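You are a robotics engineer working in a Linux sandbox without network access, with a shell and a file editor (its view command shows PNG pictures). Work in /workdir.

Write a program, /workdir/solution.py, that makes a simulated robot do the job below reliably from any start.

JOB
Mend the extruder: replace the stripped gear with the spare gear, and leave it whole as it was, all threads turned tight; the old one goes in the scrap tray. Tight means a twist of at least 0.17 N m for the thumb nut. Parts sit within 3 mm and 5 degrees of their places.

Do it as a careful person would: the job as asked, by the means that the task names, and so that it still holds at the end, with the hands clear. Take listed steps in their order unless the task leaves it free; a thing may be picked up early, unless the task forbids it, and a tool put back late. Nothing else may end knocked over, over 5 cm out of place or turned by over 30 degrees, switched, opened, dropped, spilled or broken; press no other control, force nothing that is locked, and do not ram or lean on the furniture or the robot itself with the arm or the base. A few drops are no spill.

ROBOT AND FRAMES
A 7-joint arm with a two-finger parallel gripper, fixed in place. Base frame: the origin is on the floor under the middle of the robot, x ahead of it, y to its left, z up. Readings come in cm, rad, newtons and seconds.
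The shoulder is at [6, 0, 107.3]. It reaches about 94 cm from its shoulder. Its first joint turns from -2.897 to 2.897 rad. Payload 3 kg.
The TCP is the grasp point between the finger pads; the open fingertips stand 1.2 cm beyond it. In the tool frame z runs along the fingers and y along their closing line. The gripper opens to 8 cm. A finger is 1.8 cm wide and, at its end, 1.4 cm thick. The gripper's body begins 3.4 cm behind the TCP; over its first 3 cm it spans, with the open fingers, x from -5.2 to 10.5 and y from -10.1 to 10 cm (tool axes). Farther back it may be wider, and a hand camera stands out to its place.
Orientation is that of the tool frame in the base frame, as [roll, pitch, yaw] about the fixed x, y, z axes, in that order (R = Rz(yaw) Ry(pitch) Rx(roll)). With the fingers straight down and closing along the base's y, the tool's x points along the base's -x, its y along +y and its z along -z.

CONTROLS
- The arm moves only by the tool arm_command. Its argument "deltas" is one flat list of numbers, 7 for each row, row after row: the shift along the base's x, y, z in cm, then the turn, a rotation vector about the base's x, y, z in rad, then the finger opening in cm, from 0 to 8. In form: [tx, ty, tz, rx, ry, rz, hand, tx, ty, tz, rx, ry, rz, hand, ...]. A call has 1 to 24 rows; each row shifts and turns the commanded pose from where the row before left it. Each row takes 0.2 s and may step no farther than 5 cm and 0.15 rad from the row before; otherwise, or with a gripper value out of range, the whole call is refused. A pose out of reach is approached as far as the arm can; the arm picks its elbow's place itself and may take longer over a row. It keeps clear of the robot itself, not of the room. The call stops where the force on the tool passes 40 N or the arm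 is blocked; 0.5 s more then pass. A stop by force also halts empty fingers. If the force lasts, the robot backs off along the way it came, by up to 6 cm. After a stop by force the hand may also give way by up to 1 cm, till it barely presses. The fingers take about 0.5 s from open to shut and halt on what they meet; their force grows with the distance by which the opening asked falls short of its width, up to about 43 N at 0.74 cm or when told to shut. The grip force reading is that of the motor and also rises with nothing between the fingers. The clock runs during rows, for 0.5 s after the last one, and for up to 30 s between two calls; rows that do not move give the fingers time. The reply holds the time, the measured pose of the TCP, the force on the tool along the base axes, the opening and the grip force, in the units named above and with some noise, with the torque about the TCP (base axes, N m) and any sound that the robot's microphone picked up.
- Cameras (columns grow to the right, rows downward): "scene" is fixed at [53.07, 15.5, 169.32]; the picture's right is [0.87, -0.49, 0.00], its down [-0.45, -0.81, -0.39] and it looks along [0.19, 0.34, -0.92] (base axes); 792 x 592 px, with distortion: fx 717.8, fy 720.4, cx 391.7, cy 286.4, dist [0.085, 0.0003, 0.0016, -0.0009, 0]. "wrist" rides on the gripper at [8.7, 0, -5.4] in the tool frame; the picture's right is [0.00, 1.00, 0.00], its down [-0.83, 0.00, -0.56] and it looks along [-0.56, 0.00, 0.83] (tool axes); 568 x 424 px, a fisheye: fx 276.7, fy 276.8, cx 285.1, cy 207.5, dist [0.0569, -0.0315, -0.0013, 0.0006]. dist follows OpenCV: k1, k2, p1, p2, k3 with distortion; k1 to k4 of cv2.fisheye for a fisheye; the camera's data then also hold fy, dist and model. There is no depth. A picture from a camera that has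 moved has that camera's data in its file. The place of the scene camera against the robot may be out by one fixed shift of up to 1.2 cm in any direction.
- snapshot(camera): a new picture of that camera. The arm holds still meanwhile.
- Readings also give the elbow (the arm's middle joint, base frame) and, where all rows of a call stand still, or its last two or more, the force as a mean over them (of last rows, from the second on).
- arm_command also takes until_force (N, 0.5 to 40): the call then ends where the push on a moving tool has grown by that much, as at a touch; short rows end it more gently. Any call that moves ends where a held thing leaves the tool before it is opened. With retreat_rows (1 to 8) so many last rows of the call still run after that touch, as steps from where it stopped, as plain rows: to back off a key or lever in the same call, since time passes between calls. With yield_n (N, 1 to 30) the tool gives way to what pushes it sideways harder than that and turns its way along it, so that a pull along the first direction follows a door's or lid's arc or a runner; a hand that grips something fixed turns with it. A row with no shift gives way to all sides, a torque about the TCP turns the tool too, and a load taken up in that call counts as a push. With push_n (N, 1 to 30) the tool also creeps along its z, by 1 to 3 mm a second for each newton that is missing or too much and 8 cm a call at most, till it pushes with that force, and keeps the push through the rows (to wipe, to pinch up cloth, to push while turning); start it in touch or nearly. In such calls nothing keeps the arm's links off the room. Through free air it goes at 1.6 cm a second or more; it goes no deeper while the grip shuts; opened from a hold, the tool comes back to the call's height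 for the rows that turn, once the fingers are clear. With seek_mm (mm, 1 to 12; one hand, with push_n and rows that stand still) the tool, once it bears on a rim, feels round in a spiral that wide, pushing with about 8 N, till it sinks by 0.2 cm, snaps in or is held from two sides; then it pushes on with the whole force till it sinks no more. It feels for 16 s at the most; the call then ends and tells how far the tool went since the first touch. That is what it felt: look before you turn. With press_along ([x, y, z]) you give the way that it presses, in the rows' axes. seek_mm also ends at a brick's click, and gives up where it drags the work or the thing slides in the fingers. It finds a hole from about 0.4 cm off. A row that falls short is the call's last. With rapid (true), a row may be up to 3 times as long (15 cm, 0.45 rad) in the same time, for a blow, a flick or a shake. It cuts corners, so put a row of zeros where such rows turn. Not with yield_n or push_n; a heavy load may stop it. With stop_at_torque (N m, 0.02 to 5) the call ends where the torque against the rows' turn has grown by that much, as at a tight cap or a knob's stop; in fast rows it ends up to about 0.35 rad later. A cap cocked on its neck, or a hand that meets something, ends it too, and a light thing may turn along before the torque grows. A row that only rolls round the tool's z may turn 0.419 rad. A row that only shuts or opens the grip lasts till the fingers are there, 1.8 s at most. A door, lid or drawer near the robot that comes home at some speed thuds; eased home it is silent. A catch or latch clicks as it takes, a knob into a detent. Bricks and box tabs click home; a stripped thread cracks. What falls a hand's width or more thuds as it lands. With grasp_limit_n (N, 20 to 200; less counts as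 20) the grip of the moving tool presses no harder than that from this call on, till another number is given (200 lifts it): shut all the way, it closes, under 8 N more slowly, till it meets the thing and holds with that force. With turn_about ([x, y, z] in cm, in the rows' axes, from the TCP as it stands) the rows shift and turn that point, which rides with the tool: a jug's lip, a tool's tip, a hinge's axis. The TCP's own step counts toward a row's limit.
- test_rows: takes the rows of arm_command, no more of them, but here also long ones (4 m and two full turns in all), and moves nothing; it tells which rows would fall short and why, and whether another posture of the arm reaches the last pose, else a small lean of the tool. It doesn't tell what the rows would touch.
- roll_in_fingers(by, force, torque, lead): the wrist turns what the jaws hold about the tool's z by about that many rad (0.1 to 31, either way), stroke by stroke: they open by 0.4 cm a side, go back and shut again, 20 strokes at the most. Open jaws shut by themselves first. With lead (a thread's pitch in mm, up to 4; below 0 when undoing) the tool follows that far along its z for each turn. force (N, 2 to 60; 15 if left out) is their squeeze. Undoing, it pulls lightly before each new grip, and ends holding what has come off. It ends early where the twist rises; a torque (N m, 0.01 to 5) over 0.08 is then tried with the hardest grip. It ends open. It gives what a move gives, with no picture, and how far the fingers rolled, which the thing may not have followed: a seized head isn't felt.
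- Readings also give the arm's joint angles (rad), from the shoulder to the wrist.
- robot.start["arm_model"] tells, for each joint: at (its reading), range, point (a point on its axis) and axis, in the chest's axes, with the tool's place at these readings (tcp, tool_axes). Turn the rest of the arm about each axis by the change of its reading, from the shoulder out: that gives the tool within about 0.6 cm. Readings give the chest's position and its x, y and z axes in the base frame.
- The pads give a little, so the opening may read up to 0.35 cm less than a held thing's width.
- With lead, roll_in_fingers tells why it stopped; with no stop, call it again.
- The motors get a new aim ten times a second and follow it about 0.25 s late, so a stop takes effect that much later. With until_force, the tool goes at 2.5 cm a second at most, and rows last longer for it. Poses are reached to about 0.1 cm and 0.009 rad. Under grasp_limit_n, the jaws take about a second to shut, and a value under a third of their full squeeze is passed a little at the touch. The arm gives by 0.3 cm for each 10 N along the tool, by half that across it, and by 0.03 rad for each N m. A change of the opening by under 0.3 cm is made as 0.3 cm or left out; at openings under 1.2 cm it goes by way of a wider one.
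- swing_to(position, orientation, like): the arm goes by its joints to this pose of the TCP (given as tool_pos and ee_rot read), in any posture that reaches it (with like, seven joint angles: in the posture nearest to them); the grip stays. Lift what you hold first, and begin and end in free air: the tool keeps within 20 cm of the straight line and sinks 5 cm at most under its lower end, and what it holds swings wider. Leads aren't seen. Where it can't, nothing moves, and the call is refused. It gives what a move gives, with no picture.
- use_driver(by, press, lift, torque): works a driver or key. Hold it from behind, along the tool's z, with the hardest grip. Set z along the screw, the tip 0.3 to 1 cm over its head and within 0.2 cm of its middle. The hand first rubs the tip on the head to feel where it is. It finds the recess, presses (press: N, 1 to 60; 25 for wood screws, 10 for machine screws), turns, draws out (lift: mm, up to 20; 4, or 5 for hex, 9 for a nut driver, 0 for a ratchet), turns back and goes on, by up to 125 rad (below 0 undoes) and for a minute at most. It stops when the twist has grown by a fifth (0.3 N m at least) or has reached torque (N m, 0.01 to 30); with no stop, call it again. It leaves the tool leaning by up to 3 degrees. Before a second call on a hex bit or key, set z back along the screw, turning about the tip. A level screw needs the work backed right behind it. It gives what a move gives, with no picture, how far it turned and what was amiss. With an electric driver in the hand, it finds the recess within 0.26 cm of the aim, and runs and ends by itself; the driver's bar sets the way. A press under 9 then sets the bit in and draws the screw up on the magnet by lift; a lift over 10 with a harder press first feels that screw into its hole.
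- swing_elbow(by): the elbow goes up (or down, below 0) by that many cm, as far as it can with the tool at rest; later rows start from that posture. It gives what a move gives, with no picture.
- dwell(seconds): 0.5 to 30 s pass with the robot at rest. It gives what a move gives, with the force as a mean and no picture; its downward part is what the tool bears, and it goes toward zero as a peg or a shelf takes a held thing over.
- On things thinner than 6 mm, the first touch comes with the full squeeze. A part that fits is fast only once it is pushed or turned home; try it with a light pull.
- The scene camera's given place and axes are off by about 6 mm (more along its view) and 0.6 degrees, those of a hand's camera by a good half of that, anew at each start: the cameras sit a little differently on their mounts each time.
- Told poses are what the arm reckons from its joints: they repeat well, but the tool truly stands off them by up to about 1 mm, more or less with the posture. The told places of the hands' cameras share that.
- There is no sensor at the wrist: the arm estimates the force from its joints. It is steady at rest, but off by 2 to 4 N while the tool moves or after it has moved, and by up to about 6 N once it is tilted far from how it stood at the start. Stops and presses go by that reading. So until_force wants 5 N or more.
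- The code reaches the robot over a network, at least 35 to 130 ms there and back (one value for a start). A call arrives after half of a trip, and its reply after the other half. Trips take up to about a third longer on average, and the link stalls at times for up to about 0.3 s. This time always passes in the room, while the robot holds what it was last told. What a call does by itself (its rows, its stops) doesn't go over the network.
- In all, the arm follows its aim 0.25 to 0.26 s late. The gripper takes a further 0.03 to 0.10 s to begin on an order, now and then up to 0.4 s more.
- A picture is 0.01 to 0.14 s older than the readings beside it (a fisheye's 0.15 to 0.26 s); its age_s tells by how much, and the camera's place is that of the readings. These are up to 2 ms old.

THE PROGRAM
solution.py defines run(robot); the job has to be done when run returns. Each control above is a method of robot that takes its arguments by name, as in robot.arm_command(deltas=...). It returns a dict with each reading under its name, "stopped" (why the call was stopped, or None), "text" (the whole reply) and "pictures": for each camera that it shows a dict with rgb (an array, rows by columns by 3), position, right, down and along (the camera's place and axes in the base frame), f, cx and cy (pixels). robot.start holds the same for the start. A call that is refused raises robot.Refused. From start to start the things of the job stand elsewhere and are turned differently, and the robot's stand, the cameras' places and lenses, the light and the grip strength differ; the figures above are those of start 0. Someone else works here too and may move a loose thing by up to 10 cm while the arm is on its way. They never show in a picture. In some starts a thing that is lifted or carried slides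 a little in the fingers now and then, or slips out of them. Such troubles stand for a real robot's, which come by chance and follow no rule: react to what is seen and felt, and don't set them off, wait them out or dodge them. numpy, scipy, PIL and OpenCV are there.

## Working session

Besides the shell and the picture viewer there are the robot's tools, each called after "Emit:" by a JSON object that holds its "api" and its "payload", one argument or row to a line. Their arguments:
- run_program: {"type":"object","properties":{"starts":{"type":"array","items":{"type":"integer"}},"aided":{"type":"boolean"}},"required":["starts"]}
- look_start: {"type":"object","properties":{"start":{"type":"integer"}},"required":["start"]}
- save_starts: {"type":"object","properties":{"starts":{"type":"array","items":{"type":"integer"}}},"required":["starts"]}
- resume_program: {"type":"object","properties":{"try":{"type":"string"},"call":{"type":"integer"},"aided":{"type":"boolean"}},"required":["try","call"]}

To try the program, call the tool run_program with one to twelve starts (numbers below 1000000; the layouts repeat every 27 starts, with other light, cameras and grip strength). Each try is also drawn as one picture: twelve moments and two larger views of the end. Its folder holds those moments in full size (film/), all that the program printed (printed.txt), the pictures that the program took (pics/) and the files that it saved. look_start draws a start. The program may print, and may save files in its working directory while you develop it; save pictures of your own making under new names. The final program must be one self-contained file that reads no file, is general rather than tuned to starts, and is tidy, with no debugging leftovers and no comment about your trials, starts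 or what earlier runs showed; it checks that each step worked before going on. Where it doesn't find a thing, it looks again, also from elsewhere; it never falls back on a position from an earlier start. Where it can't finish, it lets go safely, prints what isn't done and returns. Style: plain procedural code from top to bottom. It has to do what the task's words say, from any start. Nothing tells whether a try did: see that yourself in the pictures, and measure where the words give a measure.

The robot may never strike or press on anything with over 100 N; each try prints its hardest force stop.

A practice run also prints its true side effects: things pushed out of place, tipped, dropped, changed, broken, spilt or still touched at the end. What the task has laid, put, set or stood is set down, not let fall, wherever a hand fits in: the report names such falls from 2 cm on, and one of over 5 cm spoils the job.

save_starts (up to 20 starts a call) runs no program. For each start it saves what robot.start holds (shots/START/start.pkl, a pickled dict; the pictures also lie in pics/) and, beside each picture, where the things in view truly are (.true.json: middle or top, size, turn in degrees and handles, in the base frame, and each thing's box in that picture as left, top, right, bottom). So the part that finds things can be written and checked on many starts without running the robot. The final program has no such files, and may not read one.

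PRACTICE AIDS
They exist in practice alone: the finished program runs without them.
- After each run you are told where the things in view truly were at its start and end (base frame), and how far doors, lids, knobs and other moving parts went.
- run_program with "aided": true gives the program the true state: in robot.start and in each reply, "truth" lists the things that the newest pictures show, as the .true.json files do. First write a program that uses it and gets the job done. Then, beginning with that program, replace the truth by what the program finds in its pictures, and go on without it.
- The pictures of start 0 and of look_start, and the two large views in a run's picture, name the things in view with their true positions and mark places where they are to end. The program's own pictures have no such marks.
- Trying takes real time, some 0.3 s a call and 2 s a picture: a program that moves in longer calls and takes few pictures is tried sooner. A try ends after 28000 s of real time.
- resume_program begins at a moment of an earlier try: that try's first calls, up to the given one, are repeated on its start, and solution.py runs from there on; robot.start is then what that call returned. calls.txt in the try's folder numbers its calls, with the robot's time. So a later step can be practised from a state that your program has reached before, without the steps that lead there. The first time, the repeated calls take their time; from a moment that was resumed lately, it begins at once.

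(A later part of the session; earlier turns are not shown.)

View /workdir/pics/m0.jpg

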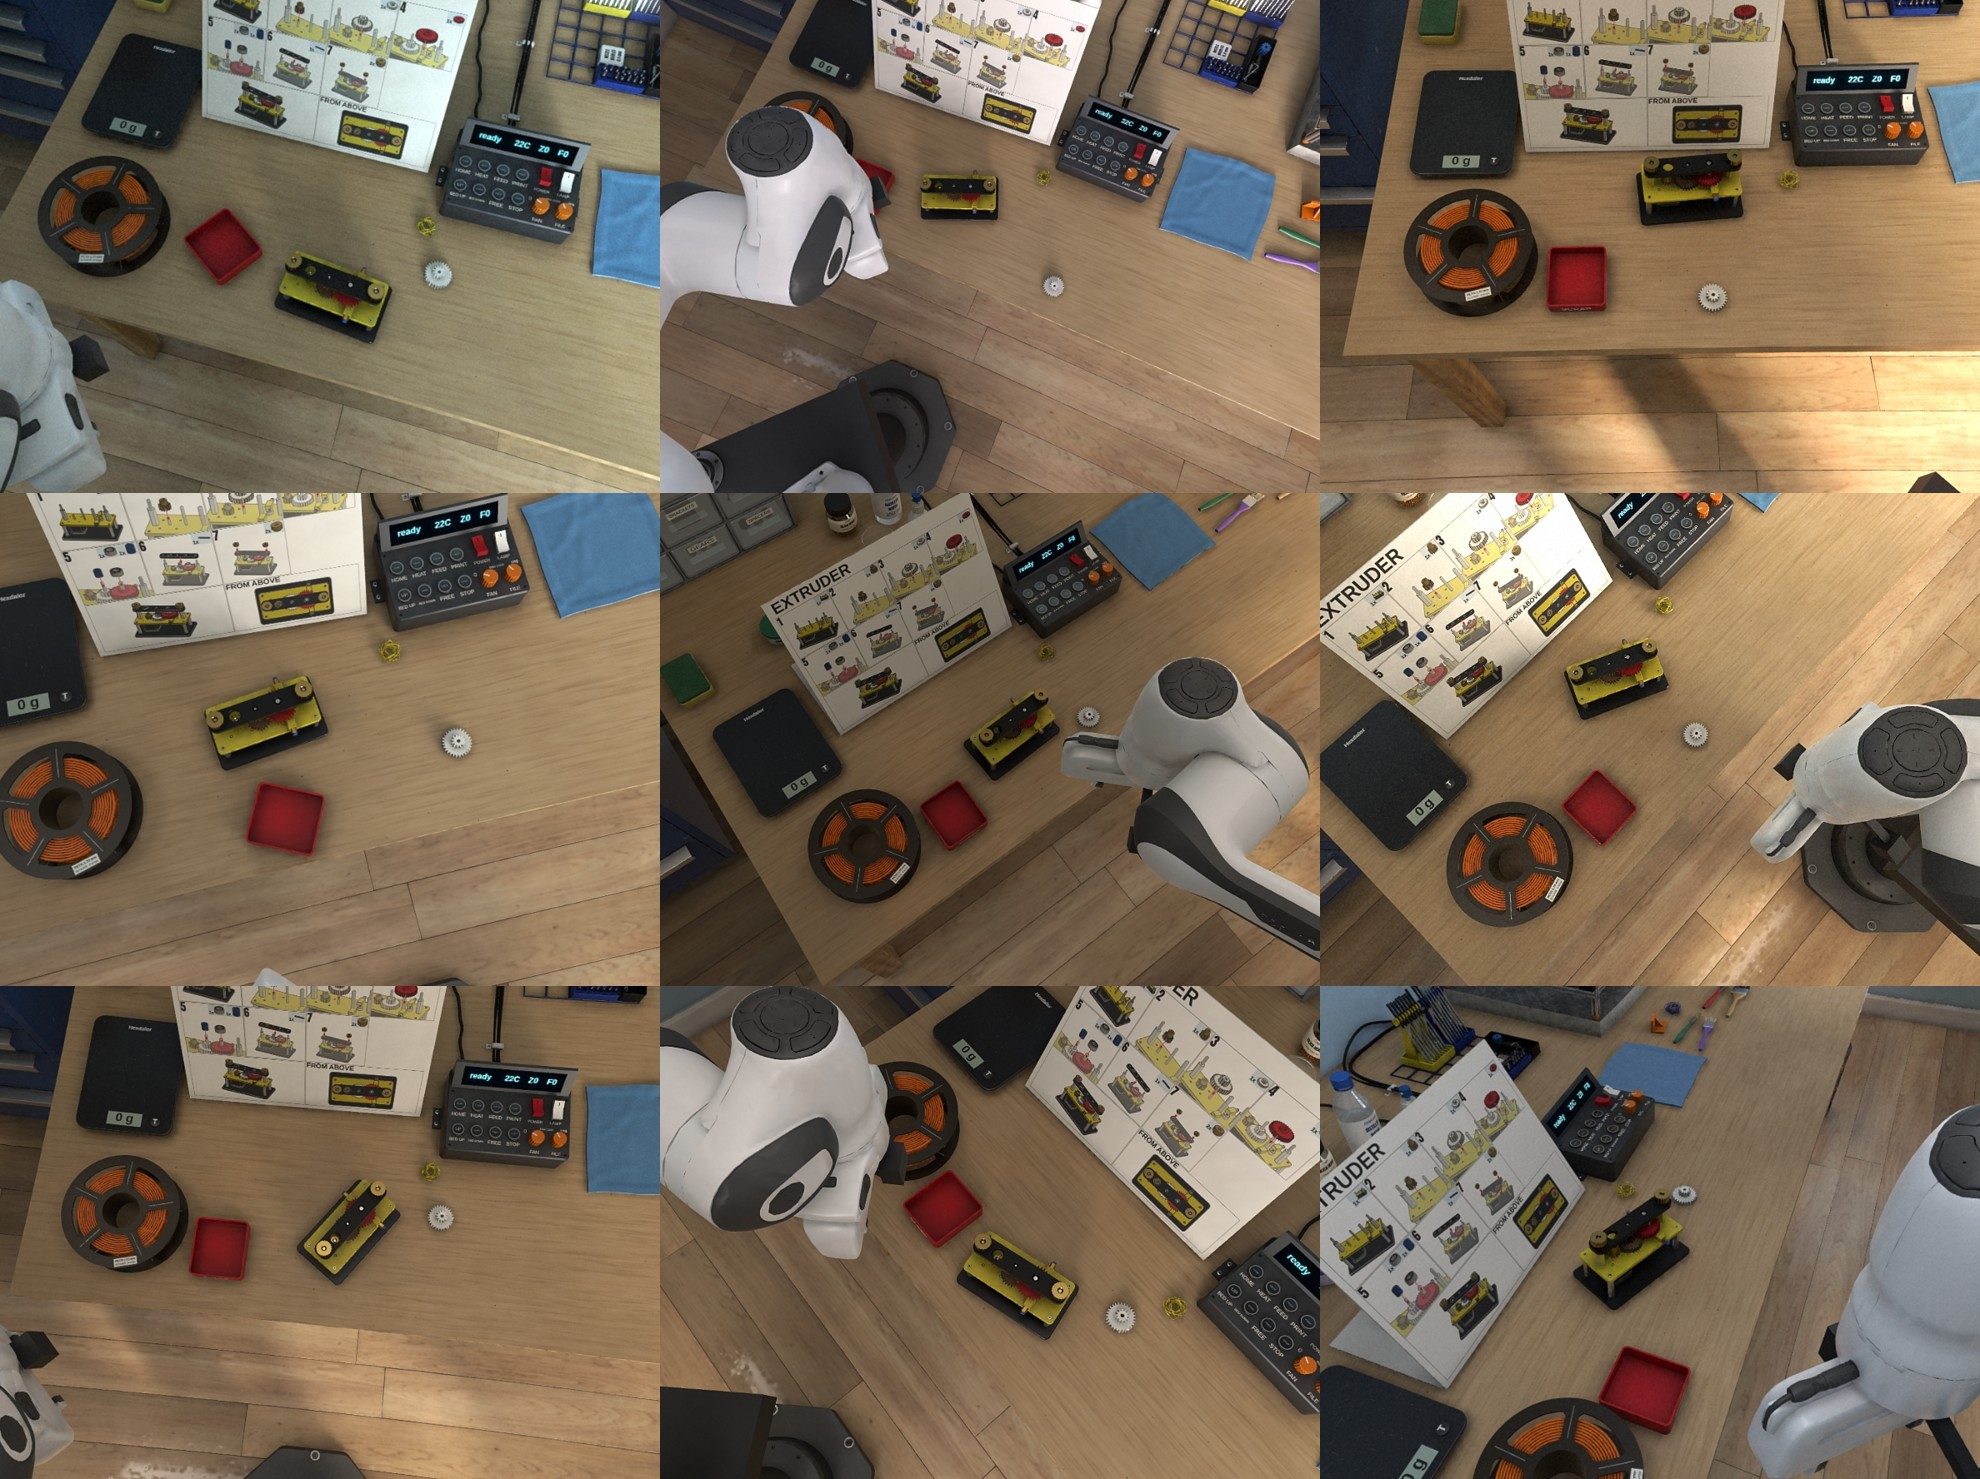

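View /workdir/pics/m1.jpg

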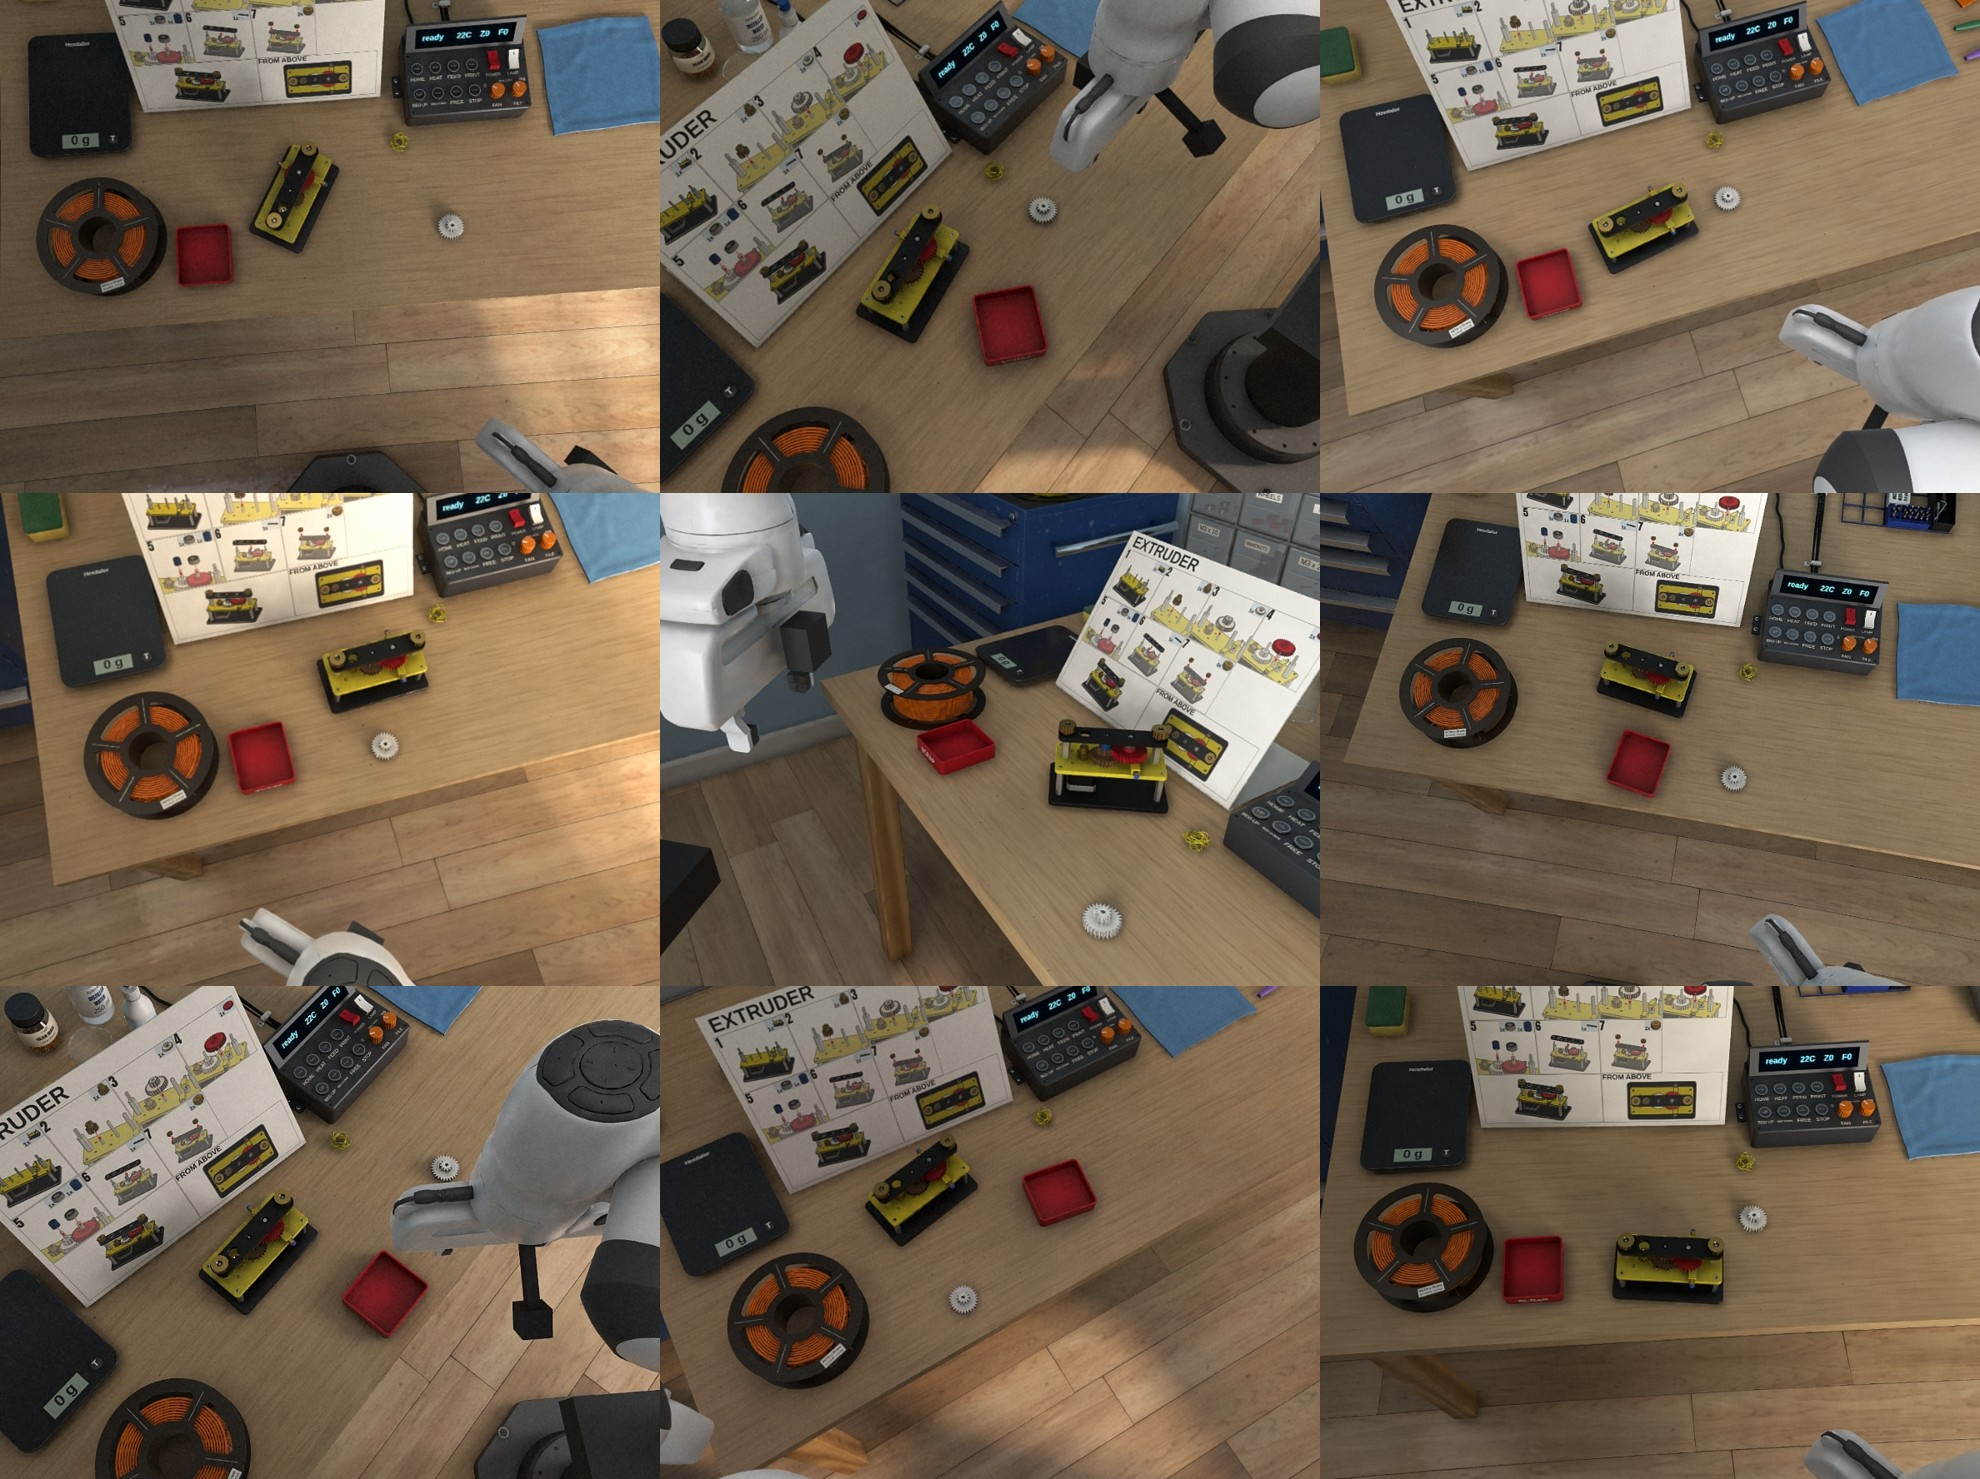

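View /workdir/pics/m2.jpg

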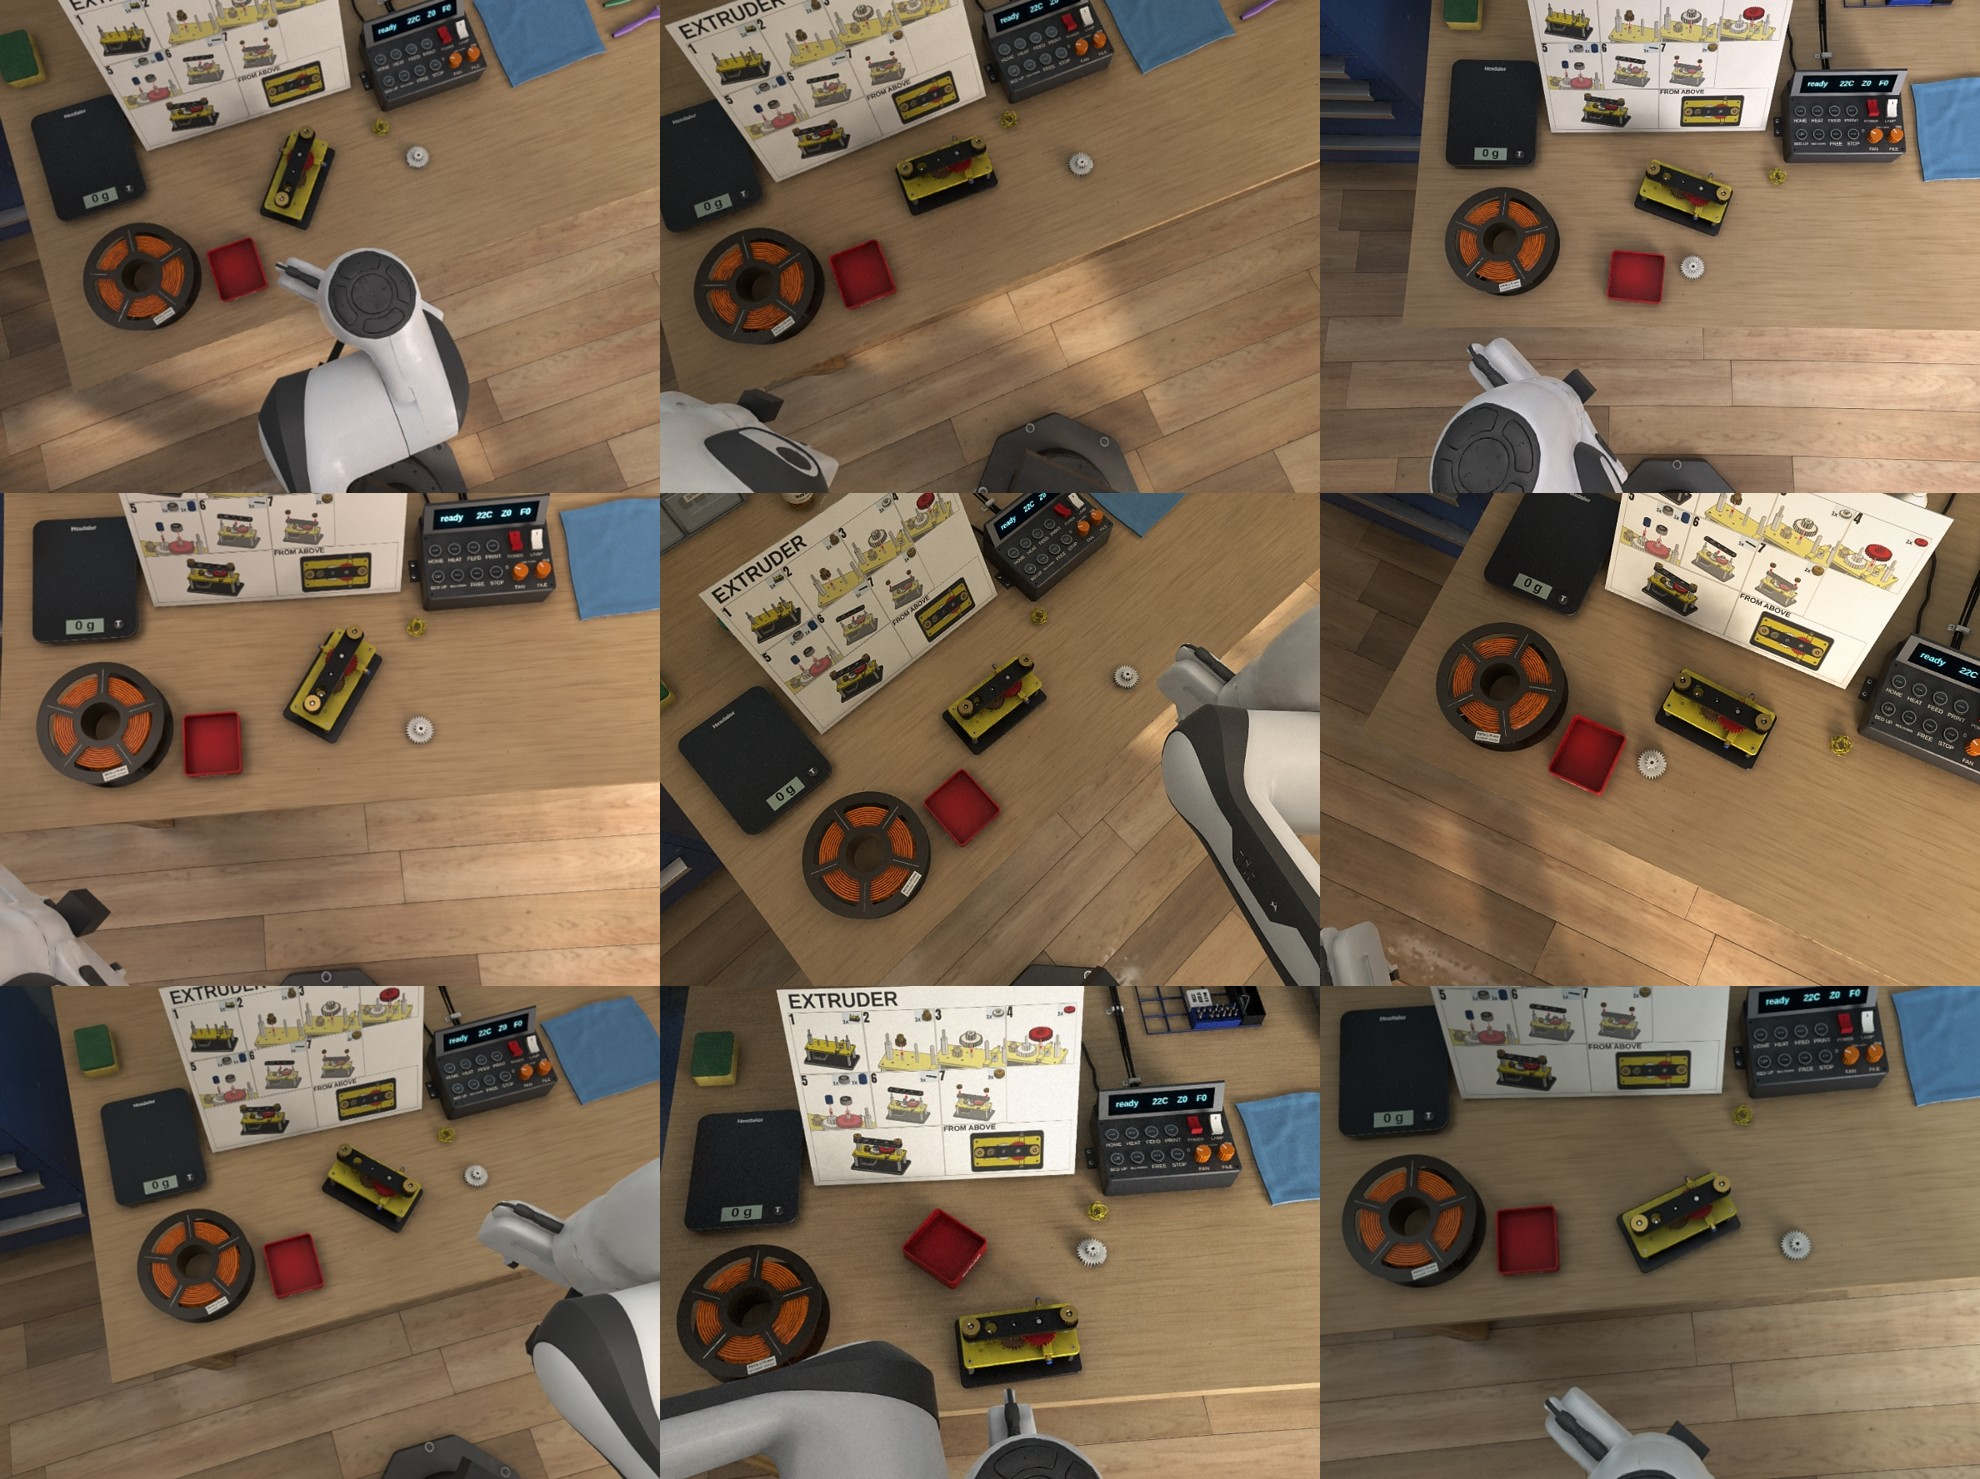

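```bash
cd /workdir; python3 - <<'E'
import json
for s in [2,4,9,11,13,14]:
    t=json.load(open(f'shots/{s}/pics/000_scene.true.json'))
    for x in t['things']:
        if x['name'] not in ('thumb nut','extruder stand','motor pinion','drive gear','gear cover','stripped gear','spare gear'): print(s,x)
E
```

```text
2 {'name': 'scrap tray', 'top': [0.7, 77.1, 76.4], 'size': [8.2, 9.2], 'yaw': -45.0}
4 {'name': 'scrap tray', 'top': [39.6, 66.5, 76.4], 'size': [8.2, 9.2], 'yaw': -45.0}
9 {'name': 'axle spacer', 'centre': [49.1, 61.2, 84.3], 'size': [1.4, 1.4, 1.4], 'yaw': 16.0, 'tilt': 0, 'foot_top_z': [83.6, 85.0]}
9 {'name': 'thrust bearing', 'centre': [52.3, 62.1, 84.5], 'size': [2.2, 2.2, 0.9], 'yaw': 16.0, 'tilt': 0, 'foot_top_z': [84.1, 85.0]}
9 {'name': 'scrap tray', 'top': [32.5, 66.5, 76.4], 'size': [8.2, 9.2], 'yaw': -45.0}
11 {'name': 'axle spacer', 'centre': [51.5, 61.4, 84.3], 'size': [1.4, 1.4, 1.4], 'yaw': -35.0, 'tilt': 0, 'foot_top_z': [83.6, 85.0]}
11 {'name': 'thrust bearing', 'centre': [54.2, 59.5, 84.5], 'size': [2.2, 2.2, 0.9], 'yaw': -35.0, 'tilt': 0, 'foot_top_z': [84.1, 85.0]}
11 {'name': 'scrap tray', 'top': [36.0, 70.0, 76.4], 'size': [8.2, 9.2], 'yaw': -45.0}
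13 {'name': 'axle spacer', 'centre': [66.8, 45.1, 84.3], 'size': [1.4, 1.4, 1.4], 'yaw': 8.0, 'tilt': 0, 'foot_top_z': [83.6, 85.0], 'box': [529, 302, 541, 309]}
13 {'name': 'thrust bearing', 'centre': [70.1, 45.5, 84.5], 'size': [2.2, 2.2, 0.9], 'yaw': 8.0, 'tilt': 0, 'foot_top_z': [84.1, 85.0], 'box': [554, 304, 573, 309]}
13 {'name': 'scrap tray', 'top': [43.1, 48.8, 76.4], 'size': [8.2, 9.2], 'yaw': -45.0}
14 {'name': 'axle spacer', 'centre': [56.4, 60.8, 84.3], 'size': [1.4, 1.4, 1.4], 'yaw': -54.0, 'tilt': 0, 'foot_top_z': [83.6, 85.0]}
14 {'name': 'thrust bearing', 'centre': [58.3, 58.1, 84.5], 'size': [2.2, 2.2, 0.9], 'yaw': -54.0, 'tilt': 0, 'foot_top_z': [84.1, 85.0]}
14 {'name': 'scrap tray', 'top': [46.3, 48.0, 76.4], 'size': [8.2, 9.2], 'yaw': 125.0}
```

```bash
cd /workdir; python3 - <<'E'
import json,pickle,numpy as np
for s in range(40):
    t=json.load(open(f'shots/{s}/pics/000_scene.true.json'))
    d=pickle.load(open(f'shots/{s}/start.pkl','rb'))
    m=d['arm_model']; sh=np.array(m['point'][0][:2])
    P=np.array(m['point'])
    out=[]
    for x in t['things']:
        if x['name'] in('thumb nut','spare gear','stripped gear','drive gear') or (x['name']=='scrap tray' and 'top' in x):
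            c=np.array(x.get('centre',x.get('top')))[:2]-sh
            out.append('%s r=%.1f az=%.0f'%(x['name'][:5],np.hypot(*c),np.degrees(np.arctan2(c[1],c[0]))))
    st=[x for x in t['things'] if x['name']=='extruder stand'][0]
    w=d['pictures']['wrist']
    print(s,m['point'][0],'yaw',st['yaw'],out, w['f'],np.round(np.linalg.norm(np.diff(P,axis=0),axis=1),1))
E
```

```text
0 [6.0, 0.0, 0.0] yaw -51.0 ['spare r=86.0 az=24', 'drive r=74.0 az=31', 'thumb r=73.3 az=38', 'thumb r=74.7 az=28', 'strip r=73.7 az=34', 'scrap r=75.6 az=49'] 276.7 [ 0.  31.6  8.2 39.3  0.  13.8]
1 [6.0, 0.0, 0.0] yaw -23.0 ['spare r=61.0 az=23', 'drive r=67.6 az=46', 'thumb r=65.0 az=53', 'thumb r=69.1 az=43', 'strip r=66.5 az=49', 'scrap r=65.0 az=66'] 276.7 [ 0.  31.6  8.2 39.3  0.  13.9]
2 [6.0, 0.0, 0.0] yaw -40.0 ['spare r=60.4 az=83', 'drive r=76.0 az=75', 'thumb r=80.2 az=80', 'thumb r=74.5 az=72', 'strip r=77.5 az=77', 'scrap r=77.3 az=94'] 276.7 [ 0.  31.6  8.2 39.3  0.  13.9]
3 [6.0, 0.0, 0.0] yaw -38.0 ['spare r=62.0 az=42', 'drive r=75.1 az=62', 'thumb r=77.3 az=69', 'thumb r=74.6 az=59', 'strip r=75.8 az=64', 'scrap r=61.7 az=69'] 276.7 [ 0.  31.6  8.3 39.3  0.  13.9]
4 [6.0, 0.0, 0.0] yaw -42.0 ['spare r=72.5 az=37', 'drive r=77.5 az=47', 'thumb r=77.7 az=53', 'thumb r=77.6 az=44', 'strip r=77.4 az=49', 'scrap r=74.5 az=63'] 276.7 [ 0.  31.6  8.2 39.3  0.  13.9]
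5 [6.0, 0.0, 0.0] yaw -115.0 ['spare r=58.0 az=29', 'drive r=72.7 az=23', 'thumb r=79.6 az=27', 'thumb r=69.9 az=21', 'strip r=75.1 az=24', 'scrap r=72.9 az=42'] 276.7 [ 0.  31.6  8.3 39.3  0.  13.9]
6 [6.0, 0.0, 0.0] yaw 9.0 ['spare r=71.7 az=34', 'drive r=68.2 az=45', 'thumb r=61.2 az=50', 'thumb r=71.4 az=43', 'strip r=65.6 az=47', 'scrap r=65.0 az=66'] 276.7 [ 0.  31.6  8.2 39.3  0.  13.9]
7 [6.0, 0.0, 0.0] yaw -28.0 ['spare r=73.1 az=31', 'drive r=63.1 az=39', 'thumb r=60.2 az=47', 'thumb r=64.7 az=36', 'strip r=61.9 az=42', 'scrap r=62.2 az=57'] 276.7 [ 0.  31.6  8.2 39.3  0.  13.9]
8 [6.0, 0.0, 0.0] yaw -69.0 ['spare r=75.9 az=30', 'drive r=75.1 az=42', 'thumb r=78.7 az=48', 'thumb r=73.7 az=39', 'strip r=76.3 az=44', 'scrap r=68.2 az=61'] 276.7 [ 0.  31.6  8.3 39.3  0.  13.9]
9 [6.0, 0.0, 0.0] yaw 16.0 ['spare r=69.1 az=33', 'drive r=77.5 az=53', 'thumb r=70.6 az=58', 'thumb r=80.6 az=52', 'strip r=74.9 az=55', 'scrap r=71.6 az=68'] 276.7 [ 0.  31.6  8.3 39.3  0.  13.9]
10 [6.0, 0.0, 0.0] yaw -77.0 ['spare r=54.9 az=32', 'drive r=72.6 az=42', 'thumb r=77.2 az=48', 'thumb r=70.8 az=39', 'strip r=74.2 az=44', 'scrap r=60.8 az=51'] 276.7 [ 0.  31.6  8.3 39.3  0.  13.8]
11 [6.0, 0.0, 0.0] yaw -35.0 ['spare r=77.1 az=41', 'drive r=76.6 az=51', 'thumb r=76.5 az=58', 'thumb r=77.0 az=48', 'strip r=76.4 az=53', 'scrap r=76.2 az=67'] 276.7 [ 0.  31.6  8.2 39.3  0.  13.8]
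12 [6.0, 0.0, 0.0] yaw -43.0 ['spare r=63.3 az=39', 'drive r=76.2 az=37', 'thumb r=75.2 az=44', 'thumb r=77.0 az=34', 'strip r=75.8 az=40', 'scrap r=67.1 az=56'] 276.7 [ 0.  31.6  8.3 39.3  0.  13.9]
13 [6.0, 0.0, 0.0] yaw 8.0 ['spare r=66.6 az=17', 'drive r=78.6 az=35', 'thumb r=70.9 az=39', 'thumb r=82.1 az=34', 'strip r=75.7 az=37', 'scrap r=61.3 az=53'] 276.7 [ 0.  31.6  8.3 39.3  0.  13.9]
14 [6.0, 0.0, 0.0] yaw -54.0 ['spare r=63.7 az=35', 'drive r=78.2 az=48', 'thumb r=80.6 az=54', 'thumb r=77.5 az=45', 'strip r=79.0 az=50', 'scrap r=62.7 az=50'] 276.7 [ 0.  31.6  8.3 39.3  0.  13.9]
15 [6.0, 0.0, 0.0] yaw -46.0 ['spare r=57.9 az=36', 'drive r=73.0 az=60', 'thumb r=75.8 az=66', 'thumb r=72.1 az=57', 'strip r=73.9 az=62', 'scrap r=53.8 az=60'] 276.7 [ 0.  31.6  8.3 39.3  0.  13.9]
16 [6.0, 0.0, 0.0] yaw -34.0 ['spare r=46.9 az=35', 'drive r=67.2 az=33', 'thumb r=64.2 az=41', 'thumb r=68.8 az=30', 'strip r=66.0 az=36', 'scrap r=62.4 az=15'] 276.7 [ 0.  31.6  8.2 39.3  0.  13.9]
17 [6.0, 0.0, 0.0] yaw -51.0 ['spare r=85.6 az=30', 'drive r=75.0 az=37', 'thumb r=75.3 az=44', 'thumb r=75.2 az=34', 'strip r=75.0 az=40', 'scrap r=76.9 az=55'] 276.7 [ 0.  31.6  8.2 39.3  0.  13.8]
18 [6.0, 0.0, 0.0] yaw 7.0 ['spare r=78.3 az=29', 'drive r=80.3 az=45', 'thumb r=73.6 az=50', 'thumb r=83.4 az=44', 'strip r=77.8 az=47', 'scrap r=68.2 az=61'] 276.7 [ 0.  31.6  8.3 39.3  0.  13.9]
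19 [6.0, 0.0, 0.0] yaw -46.0 ['spare r=68.5 az=27', 'drive r=72.3 az=46', 'thumb r=73.1 az=53', 'thumb r=72.3 az=42', 'strip r=72.5 az=48', 'scrap r=65.0 az=66'] 276.7 [ 0.  31.6  8.2 39.3  0.  13.9]
20 [6.0, 0.0, 0.0] yaw -65.0 ['spare r=65.8 az=49', 'drive r=78.2 az=48', 'thumb r=82.2 az=54', 'thumb r=76.7 az=45', 'strip r=79.6 az=50', 'scrap r=65.4 az=58'] 276.7 [ 0.  31.6  8.2 39.3  0.  13.9]
21 [6.0, 0.0, 0.0] yaw 11.0 ['spare r=67.5 az=32', 'drive r=76.3 az=43', 'thumb r=68.8 az=46', 'thumb r=79.6 az=41', 'strip r=73.5 az=44', 'scrap r=68.2 az=61'] 276.7 [ 0.  31.6  8.3 39.3  0.  13.9]
22 [6.0, 0.0, 0.0] yaw -2.0 ['spare r=71.5 az=48', 'drive r=70.9 az=66', 'thumb r=68.0 az=73', 'thumb r=72.4 az=63', 'strip r=69.7 az=68', 'scrap r=55.9 az=80'] 276.7 [ 0.  31.6  8.3 39.3  0.  13.9]
23 [6.0, 0.0, 0.0] yaw -49.0 ['spare r=71.2 az=60', 'drive r=79.8 az=52', 'thumb r=81.9 az=58', 'thumb r=79.1 az=49', 'strip r=80.4 az=55', 'scrap r=71.6 az=68'] 276.7 [ 0.  31.6  8.3 39.3  0.  13.8]
24 [6.0, 0.0, 0.0] yaw -92.0 ['spare r=69.4 az=37', 'drive r=69.8 az=52', 'thumb r=77.2 az=56', 'thumb r=66.7 az=50', 'strip r=72.5 az=54', 'scrap r=67.0 az=70'] 276.7 [ 0.  31.6  8.2 39.3  0.  13.9]
25 [6.0, 0.0, 0.0] yaw 3.0 ['spare r=77.1 az=41', 'drive r=60.5 az=38', 'thumb r=53.5 az=43', 'thumb r=63.7 az=36', 'strip r=57.9 az=40', 'scrap r=64.0 az=56'] 276.7 [ 0.  31.6  8.2 39.3  0.  13.9]
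26 [6.0, 0.0, 0.0] yaw -24.0 ['spare r=75.0 az=28', 'drive r=78.0 az=40', 'thumb r=74.5 az=46', 'thumb r=79.9 az=37', 'strip r=76.6 az=42', 'scrap r=77.9 az=59'] 276.7 [ 0.  31.6  8.2 39.3  0.  13.9]
27 [6.0, 0.0, 0.0] yaw -51.0 ['spare r=86.0 az=24', 'drive r=74.0 az=31', 'thumb r=73.3 az=38', 'thumb r=74.7 az=28', 'strip r=73.7 az=34', 'scrap r=75.6 az=49'] 276.7 [ 0.  31.6  8.2 39.3  0.  13.9]
28 [6.0, 0.0, 0.0] yaw -23.0 ['spare r=61.0 az=23', 'drive r=67.5 az=46', 'thumb r=65.0 az=53', 'thumb r=69.1 az=43', 'strip r=66.5 az=49', 'scrap r=65.0 az=66'] 276.7 [ 0.  31.6  8.2 39.3  0.  13.9]
29 [6.0, 0.0, 0.0] yaw -40.0 ['spare r=60.4 az=83', 'drive r=76.1 az=75', 'thumb r=80.2 az=80', 'thumb r=74.6 az=72', 'strip r=77.5 az=77', 'scrap r=77.3 az=94'] 276.7 [ 0.  31.6  8.3 39.3  0.  13.9]
30 [6.0, 0.0, 0.0] yaw -38.0 ['spare r=62.0 az=42', 'drive r=75.2 az=62', 'thumb r=77.3 az=69', 'thumb r=74.6 az=59', 'strip r=75.8 az=64', 'scrap r=61.7 az=69'] 276.7 [ 0.  31.6  8.2 39.3  0.  13.8]
31 [6.0, 0.0, 0.0] yaw -42.0 ['spare r=72.5 az=37', 'drive r=77.5 az=47', 'thumb r=77.7 az=53', 'thumb r=77.6 az=44', 'strip r=77.4 az=49', 'scrap r=74.5 az=63'] 276.7 [ 0.  31.6  8.3 39.3  0.  13.9]
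32 [6.0, 0.0, 0.0] yaw -115.0 ['spare r=58.0 az=29', 'drive r=72.7 az=23', 'thumb r=79.6 az=27', 'thumb r=69.9 az=21', 'strip r=75.1 az=24', 'scrap r=72.9 az=42'] 276.7 [ 0.  31.6  8.2 39.3  0.  13.9]
33 [6.0, 0.0, 0.0] yaw 9.0 ['spare r=71.7 az=34', 'drive r=68.2 az=45', 'thumb r=61.2 az=50', 'thumb r=71.4 az=43', 'strip r=65.6 az=47', 'scrap r=65.0 az=66'] 276.7 [ 0.  31.6  8.2 39.3  0.  13.9]
34 [6.0, 0.0, 0.0] yaw -28.0 ['spare r=73.1 az=31', 'drive r=63.1 az=39', 'thumb r=60.2 az=47', 'thumb r=64.7 az=36', 'strip r=61.9 az=42', 'scrap r=62.2 az=57'] 276.7 [ 0.  31.6  8.3 39.3  0.  13.9]
35 [6.0, 0.0, 0.0] yaw -69.0 ['spare r=75.9 az=30', 'drive r=75.1 az=42', 'thumb r=78.7 az=48', 'thumb r=73.7 az=39', 'strip r=76.3 az=44', 'scrap r=68.2 az=61'] 276.7 [ 0.  31.6  8.2 39.3  0.  13.9]
36 [6.0, 0.0, 0.0] yaw 16.0 ['spare r=69.1 az=33', 'drive r=77.5 az=53', 'thumb r=70.6 az=58', 'thumb r=80.6 az=52', 'strip r=74.9 az=55', 'scrap r=71.6 az=68'] 276.7 [ 0.  31.6  8.3 39.3  0.  13.9]
37 [6.0, 0.0, 0.0] yaw -77.0 ['spare r=54.9 az=32', 'drive r=72.6 az=42', 'thumb r=77.2 az=48', 'thumb r=70.7 az=39', 'strip r=74.2 az=44', 'scrap r=60.8 az=51'] 276.7 [ 0.  31.6  8.2 39.3  0.  13.9]
38 [6.0, 0.0, 0.0] yaw -35.0 ['spare r=77.1 az=41', 'drive r=76.6 az=51', 'thumb r=76.5 az=58', 'thumb r=77.0 az=48', 'strip r=76.4 az=53', 'scrap r=76.2 az=67'] 276.7 [ 0.  31.6  8.2 39.3  0.  13.9]
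39 [6.0, 0.0, 0.0] yaw -43.0 ['spare r=63.2 az=39', 'drive r=76.3 az=37', 'thumb r=75.2 az=44', 'thumb r=77.0 az=34', 'strip r=75.7 az=40', 'scrap r=67.1 az=56'] 276.7 [ 0.  31.6  8.3 39.3  0.  13.9]
```

```bash
mkdir -p /workdir/dev && cd /workdir/dev && cat > lib0.py <<'E'
import pickle
import numpy as np
import cv2
from scipy.spatial.transform import Rotation as Rot

S = {}
LOG = []

def note(robot, r, tag=''):
    S['r'] = r
    S['p'] = np.array(r['tool_pos'], float)
    S['R'] = Rot.from_euler('xyz', r['ee_rot']).as_matrix()
    LOG.append((tag, r))
    print(tag, 't=%.1f' % r['time_s'], 'p', r['tool_pos'], 'rot', r['ee_rot'], 'F', r['ft_force'], 'T', r['torque'], 'w', r['grip_width'], r['finger_force'], 'STOP' if r['stopped'] else '', r['stopped'] or '')
    return r

def down(head, lean=0.0):
    """Fingers down; head: direction in which the camera looks (= -tool x); lean: fingers point that far along head."""
    R = Rot.from_euler('z', head).as_matrix() @ Rot.from_euler('y', -lean).as_matrix() @ np.diag([-1., 1., -1.])
    return R

def move(robot, p, R=None, hand=None, step=4.0, turn=0.12, tag='move', hold=0, **kw):
    if hand is not None: S['hand'] = hand
    R = S['R'] if R is None else R
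    d = np.array(p, float) - S['p']
    w = Rot.from_matrix(R @ S['R'].T).as_rotvec()
    n = int(max(1, np.ceil(np.linalg.norm(d) / step), np.ceil(np.linalg.norm(w) / turn)))
    rows = [list(d / n) + list(w / n) + [S['hand']]] * n + [[0] * 6 + [S['hand']]] * hold
    for i in range(0, len(rows), 24):
        r = note(robot, robot.arm_command(deltas=[float(v) for row in rows[i:i + 24] for v in row], **kw), tag)
        if r['stopped']: break
    return r

def grip(robot, hand, n=3, tag='grip', **kw):
    S['hand'] = hand
    return note(robot, robot.arm_command(deltas=[0, 0, 0, 0, 0, 0, float(hand)] * n, **kw), tag)

def snap(robot, cam='wrist', tag='snap'):
    r = robot.snapshot(camera=cam)
    LOG.append((tag, r))
    return r

def thing(r, name):
    return [t for t in r['truth'] if t['name'] == name]

def save():
    pickle.dump(LOG, open('log.pkl', 'wb'))
E
cat > e1.py <<'E'

def run(robot):
    r = note(robot, robot.start, 'start'); S['hand'] = 8
    print(type(r['truth']), r['truth'])
    tr = r['truth']
    if isinstance(tr, dict): print(tr.keys())
    c = np.array([50.6, 49.6]); yaw = np.radians(-23)
    u = np.array([np.cos(yaw), np.sin(yaw)])
    head = yaw + np.pi / 2
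    r = move(robot, [*c, 100], down(head))
    print(r['text']); print(r.keys(), r['pictures'].keys())
    snap(robot)
    r = move(robot, [*c, 93], down(head)); r = snap(robot); print(r['text']); print(r.keys())
    r = move(robot, [*c, 90], down(head)); snap(robot)
    v = np.array([-u[1], u[0]])
    r = move(robot, [*(c + 4 * v), 90], down(head)); snap(robot)
    r = move(robot, [*(c + 7 * v), 90], down(head)); snap(robot)
    r = move(robot, [*(c - 0 * v), 92], down(head, 0.5)); snap(robot)
    r = move(robot, [*(c - 6 * v), 86], down(head, 0.5)); snap(robot)
    r = move(robot, [*(c - 5 * v), 84], down(head, 0.0)); snap(robot)
    r = move(robot, [*(c - 5 * v), 95], down(head, 0.0))
    r = move(robot, [*(c + 0 * v), 91], down(head - 1.5, 0.0)); snap(robot)
    r = move(robot, [*(c + 0 * v), 91], down(head + 1.5, 0.0)); snap(robot)
    r = move(robot, [*(c + 8 * v), 100], down(np.radians(45), 0.3)); snap(robot)
    r = move(robot, [*(c + [10,16]), 100], down(np.radians(45), 0.3)); snap(robot)
    r = move(robot, [62.1, 24, 100], down(np.radians(23), 0.0))
    r = move(robot, [62.1, 24, 81], down(np.radians(23), 0.0)); snap(robot)
    r = move(robot, [62.1+5, 24+2, 81], down(np.radians(23), 0.0)); snap(robot)
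    r = move(robot, [62.1, 24, 100], down(np.radians(23), 0.0))
    save()
E
cat lib0.py e1.py > ../solution.py
```

```text
(no output)
```

Emit:
{"api": "run_program", "payload": {
  "starts": [1],
  "aided": true
}}

```text
start 1: the program ran to its end; ended at 34 s after 32 calls; force stops 0; side effects: none; picture: runs/003_start1/film.png
truly, at the start (base frame, cm): extruder stand middle [50.6, 49.6, 81.5], turned -23.0 degrees; motor pinion middle [47.1, 51.1, 82.5], turned -23.0 degrees; spare gear middle [62.1, 24.0, 77.0], turned 65.0 degrees; drive gear middle [53.0, 48.6, 82.8], turned -23.0 degrees; gear cover middle [50.6, 49.6, 85.5], turned -23.0 degrees; thumb nut middle [44.8, 52.2, 86.6], turned -23.0 degrees; thumb nut middle [56.5, 47.1, 86.6], turned -23.0 degrees; stripped gear middle [49.9, 49.9, 82.6], turned -23.0 degrees; scrap tray top [32.5, 59.4, 76.4], turned -45.0 degrees; scrap tray middle [32.5, 59.4, 77.2], turned -45.0 degrees; orange filament spool middle [24.0, 73.5, 79.1], turned -30.0 degrees
truly, at the end (base frame, cm): extruder stand middle [50.6, 49.6, 81.5], turned -23.0 degrees; motor pinion middle [47.1, 51.1, 82.5], turned -23.0 degrees; spare gear middle [62.1, 24.0, 77.0], turned 65.0 degrees; drive gear middle [53.0, 48.6, 82.8], turned -23.0 degrees; axle spacer middle [49.9, 49.9, 84.3], turned -23.0 degrees; thrust bearing middle [53.0, 48.6, 84.5], turned -23.0 degrees; gear cover middle [50.6, 49.6, 85.5], turned -23.0 degrees; thumb nut middle [44.8, 52.2, 86.6], turned -23.0 degrees; thumb nut middle [56.5, 47.1, 86.6], turned -23.0 degrees; stripped gear middle [49.9, 49.9, 82.6], turned -23.0 degrees; scrap tray top [32.5, 59.4, 76.4], turned -45.0 degrees; fan dial middle [85.7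, 39.6, 81.8], turned to -60.0 degrees (shut -60.0, open 60.0); tangled failed print middle [69.7, 47.0, 76.7], turned -45.0 degrees; motors free button middle [81.4, 44.8, 81.2], slid to -0.0 (shut 0.0, open 0.2); stop button middle [83.6, 42.5, 81.2], slid to -0.0 (shut 0.0, open 0.2); bed down button middle [79.2, 47.0, 81.2], slid to -0.0 (shut 0.0, open 0.2)
truly, parts that move: bed up button slides from 0 (shut) to 2 (open) mm: -0 at the start, -0 to -0 on the way, -0 at the end; bed down button slides from 0 (shut) to 2 (open) mm: -0 at the start, -0 to -0 on the way, -0 at the end; home button slides from 0 (shut) to 2 (open) mm: -0 at the start, -0 to -0 on the way, -0 at the end; motors free button slides from 0 (shut) to 2 (open) mm: -0 at the start, -0 to -0 on the way, -0 at the end; heat button slides from 0 (shut) to 2 (open) mm: -0 at the start, -0 to -0 on the way, -0 at the end; feed button slides from 0 (shut) to 2 (open) mm: -0 at the start, -0 to -0 on the way, -0 at the end; fan dial turns from -60 (shut) to 60 (open) degrees: -60 at the start, -60 to -60 on the way, -60 at the end; stop button slides from 0 (shut) to 2 (open) mm: -0 at the start, -0 to -0 on the way, -0 at the end
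8, 1.662, -0.01, 1.056, -0.33]
elbow: [20.0, 15.1, 132.61]
joints allow a turn about the tool's z of: [2.793, -3.491]
chest position: [-0.01, 0.02, 107.3]
chest axes: [[1.0, 0.0, 0.0], [0.0, 1.0, 0.0], [0.0, 0.0, 1.0]]
dict_keys(['stopped', 'text', 'time_s', 'tool_pos', 'ee_rot', 'ft_force', 'torque', 'grip_width', 'finger_force', 'joint angles', 'elbow', "joints allow a turn about the tool's z of", 'chest position', 'chest axes', 'truth', 'pictures']) dict_keys([])
move t=3.6 p [50.63, 49.65, 92.93] rot [-3.135, 0.004, -1.979] F [0.0, -0.9, 1.2] T [0.19, 0.07, 0.11] w 8.0 0.0  
taken
dict_keys(['stopped', 'text', 'taken', 'truth', 'pictures'])
move t=4.4 p [50.66, 49.6, 89.99] rot [3.138, 0.005, -1.971] F [-0.2, -0.8, 0.2] T [0.13, 0.04, 0.11] w 8.0 0.0  
move t=5.2 p [52.05, 53.25, 90.05] rot [3.138, -0.007, -1.971] F [-0.4, 0.0, 1.1] T [0.0, -0.01, -0.02] w 8.0 0.1  
move t=6.0 p [53.36, 56.03, 89.95] rot [-3.137, 0.002, -1.97] F [-0.5, -0.4, 1.6] T [0.02, -0.11, 0.06] w 8.0 0.0  
move t=7.7 p [50.53, 49.62, 92.06] rot [3.14, 0.504, -1.976] F [-0.4, -1.9, -0.3] T [0.16, -0.09, 0.03] w 8.0 0.0  
move t=9.1 p [48.38, 44.05, 85.96] rot [3.14, 0.497, -1.976] F [-0.8, -1.4, -0.1] T [0.19, -0.15, -0.06] w 8.0 0.1  
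move t=10.7 p [48.59, 44.96, 84.03] rot [3.14, 0.001, -1.969] F [1.1, 0.4, 2.2] T [-0.08, 0.09, 0.03] w 8.0 0.0  
move t=11.9 p [48.67, 44.94, 94.95] rot [3.14, -0.002, -1.967] F [0.0, -0.8, 0.7] T [0.18, 0.08, 0.06] w 8.0 0.2  
move t=15.1 p [50.61, 49.68, 91.1] rot [-3.14, -0.002, 2.805] F [0.3, -1.5, 1.2] T [0.18, 0.04, 0.05] w 8.0 0.0  
move t=20.5 p [50.6, 49.66, 91.07] rot [-3.14, -0.002, -0.7] F [0.6, -0.5, 2.4] T [0.12, 0.17, 0.04] w 8.0 0.2  
move t=21.5 p [50.59, 49.69, 91.12] rot [-3.14, 0.005, -0.469] F [0.4, -0.8, 1.9] T [0.05, -0.04, -0.02] w 8.0 0.0  
move t=25.4 p [53.77, 56.91, 99.9] rot [3.14, 0.297, -2.36] F [-1.3, -1.8, 0.5] T [0.28, -0.1, 0.06] w 8.0 0.0  
move t=26.8 p [60.58, 65.56, 100.06] rot [3.14, 0.297, -2.358] F [-0.2, -1.1, 3.2] T [0.05, 0.11, -0.02] w 8.0 0.0  
move t=29.7 p [62.14, 23.97, 99.89] rot [3.137, 0.006, -2.738] F [0.0, 0.3, 1.1] T [0.01, 0.02, -0.04] w 8.0 0.1  
move t=31.4 p [62.12, 24.04, 80.9] rot [-3.136, -0.007, -2.744] F [0.1, -0.1, 1.1] T [-0.07, 0.06, 0.09] w 8.0 0.1  
move t=32.4 p [67.12, 25.94, 81.03] rot [3.14, -0.002, -2.733] F [0.0, -0.5, 1.3] T [0.17, -0.03, -0.1] w 8.0 0.1  
move t=34.2 p [62.05, 24.07, 100.02] rot [3.14, 0.009, -2.742] F [0.6, -0.6, 0.9] T [-0.13, 0.08, -0.06] w 8.0 0.1
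```

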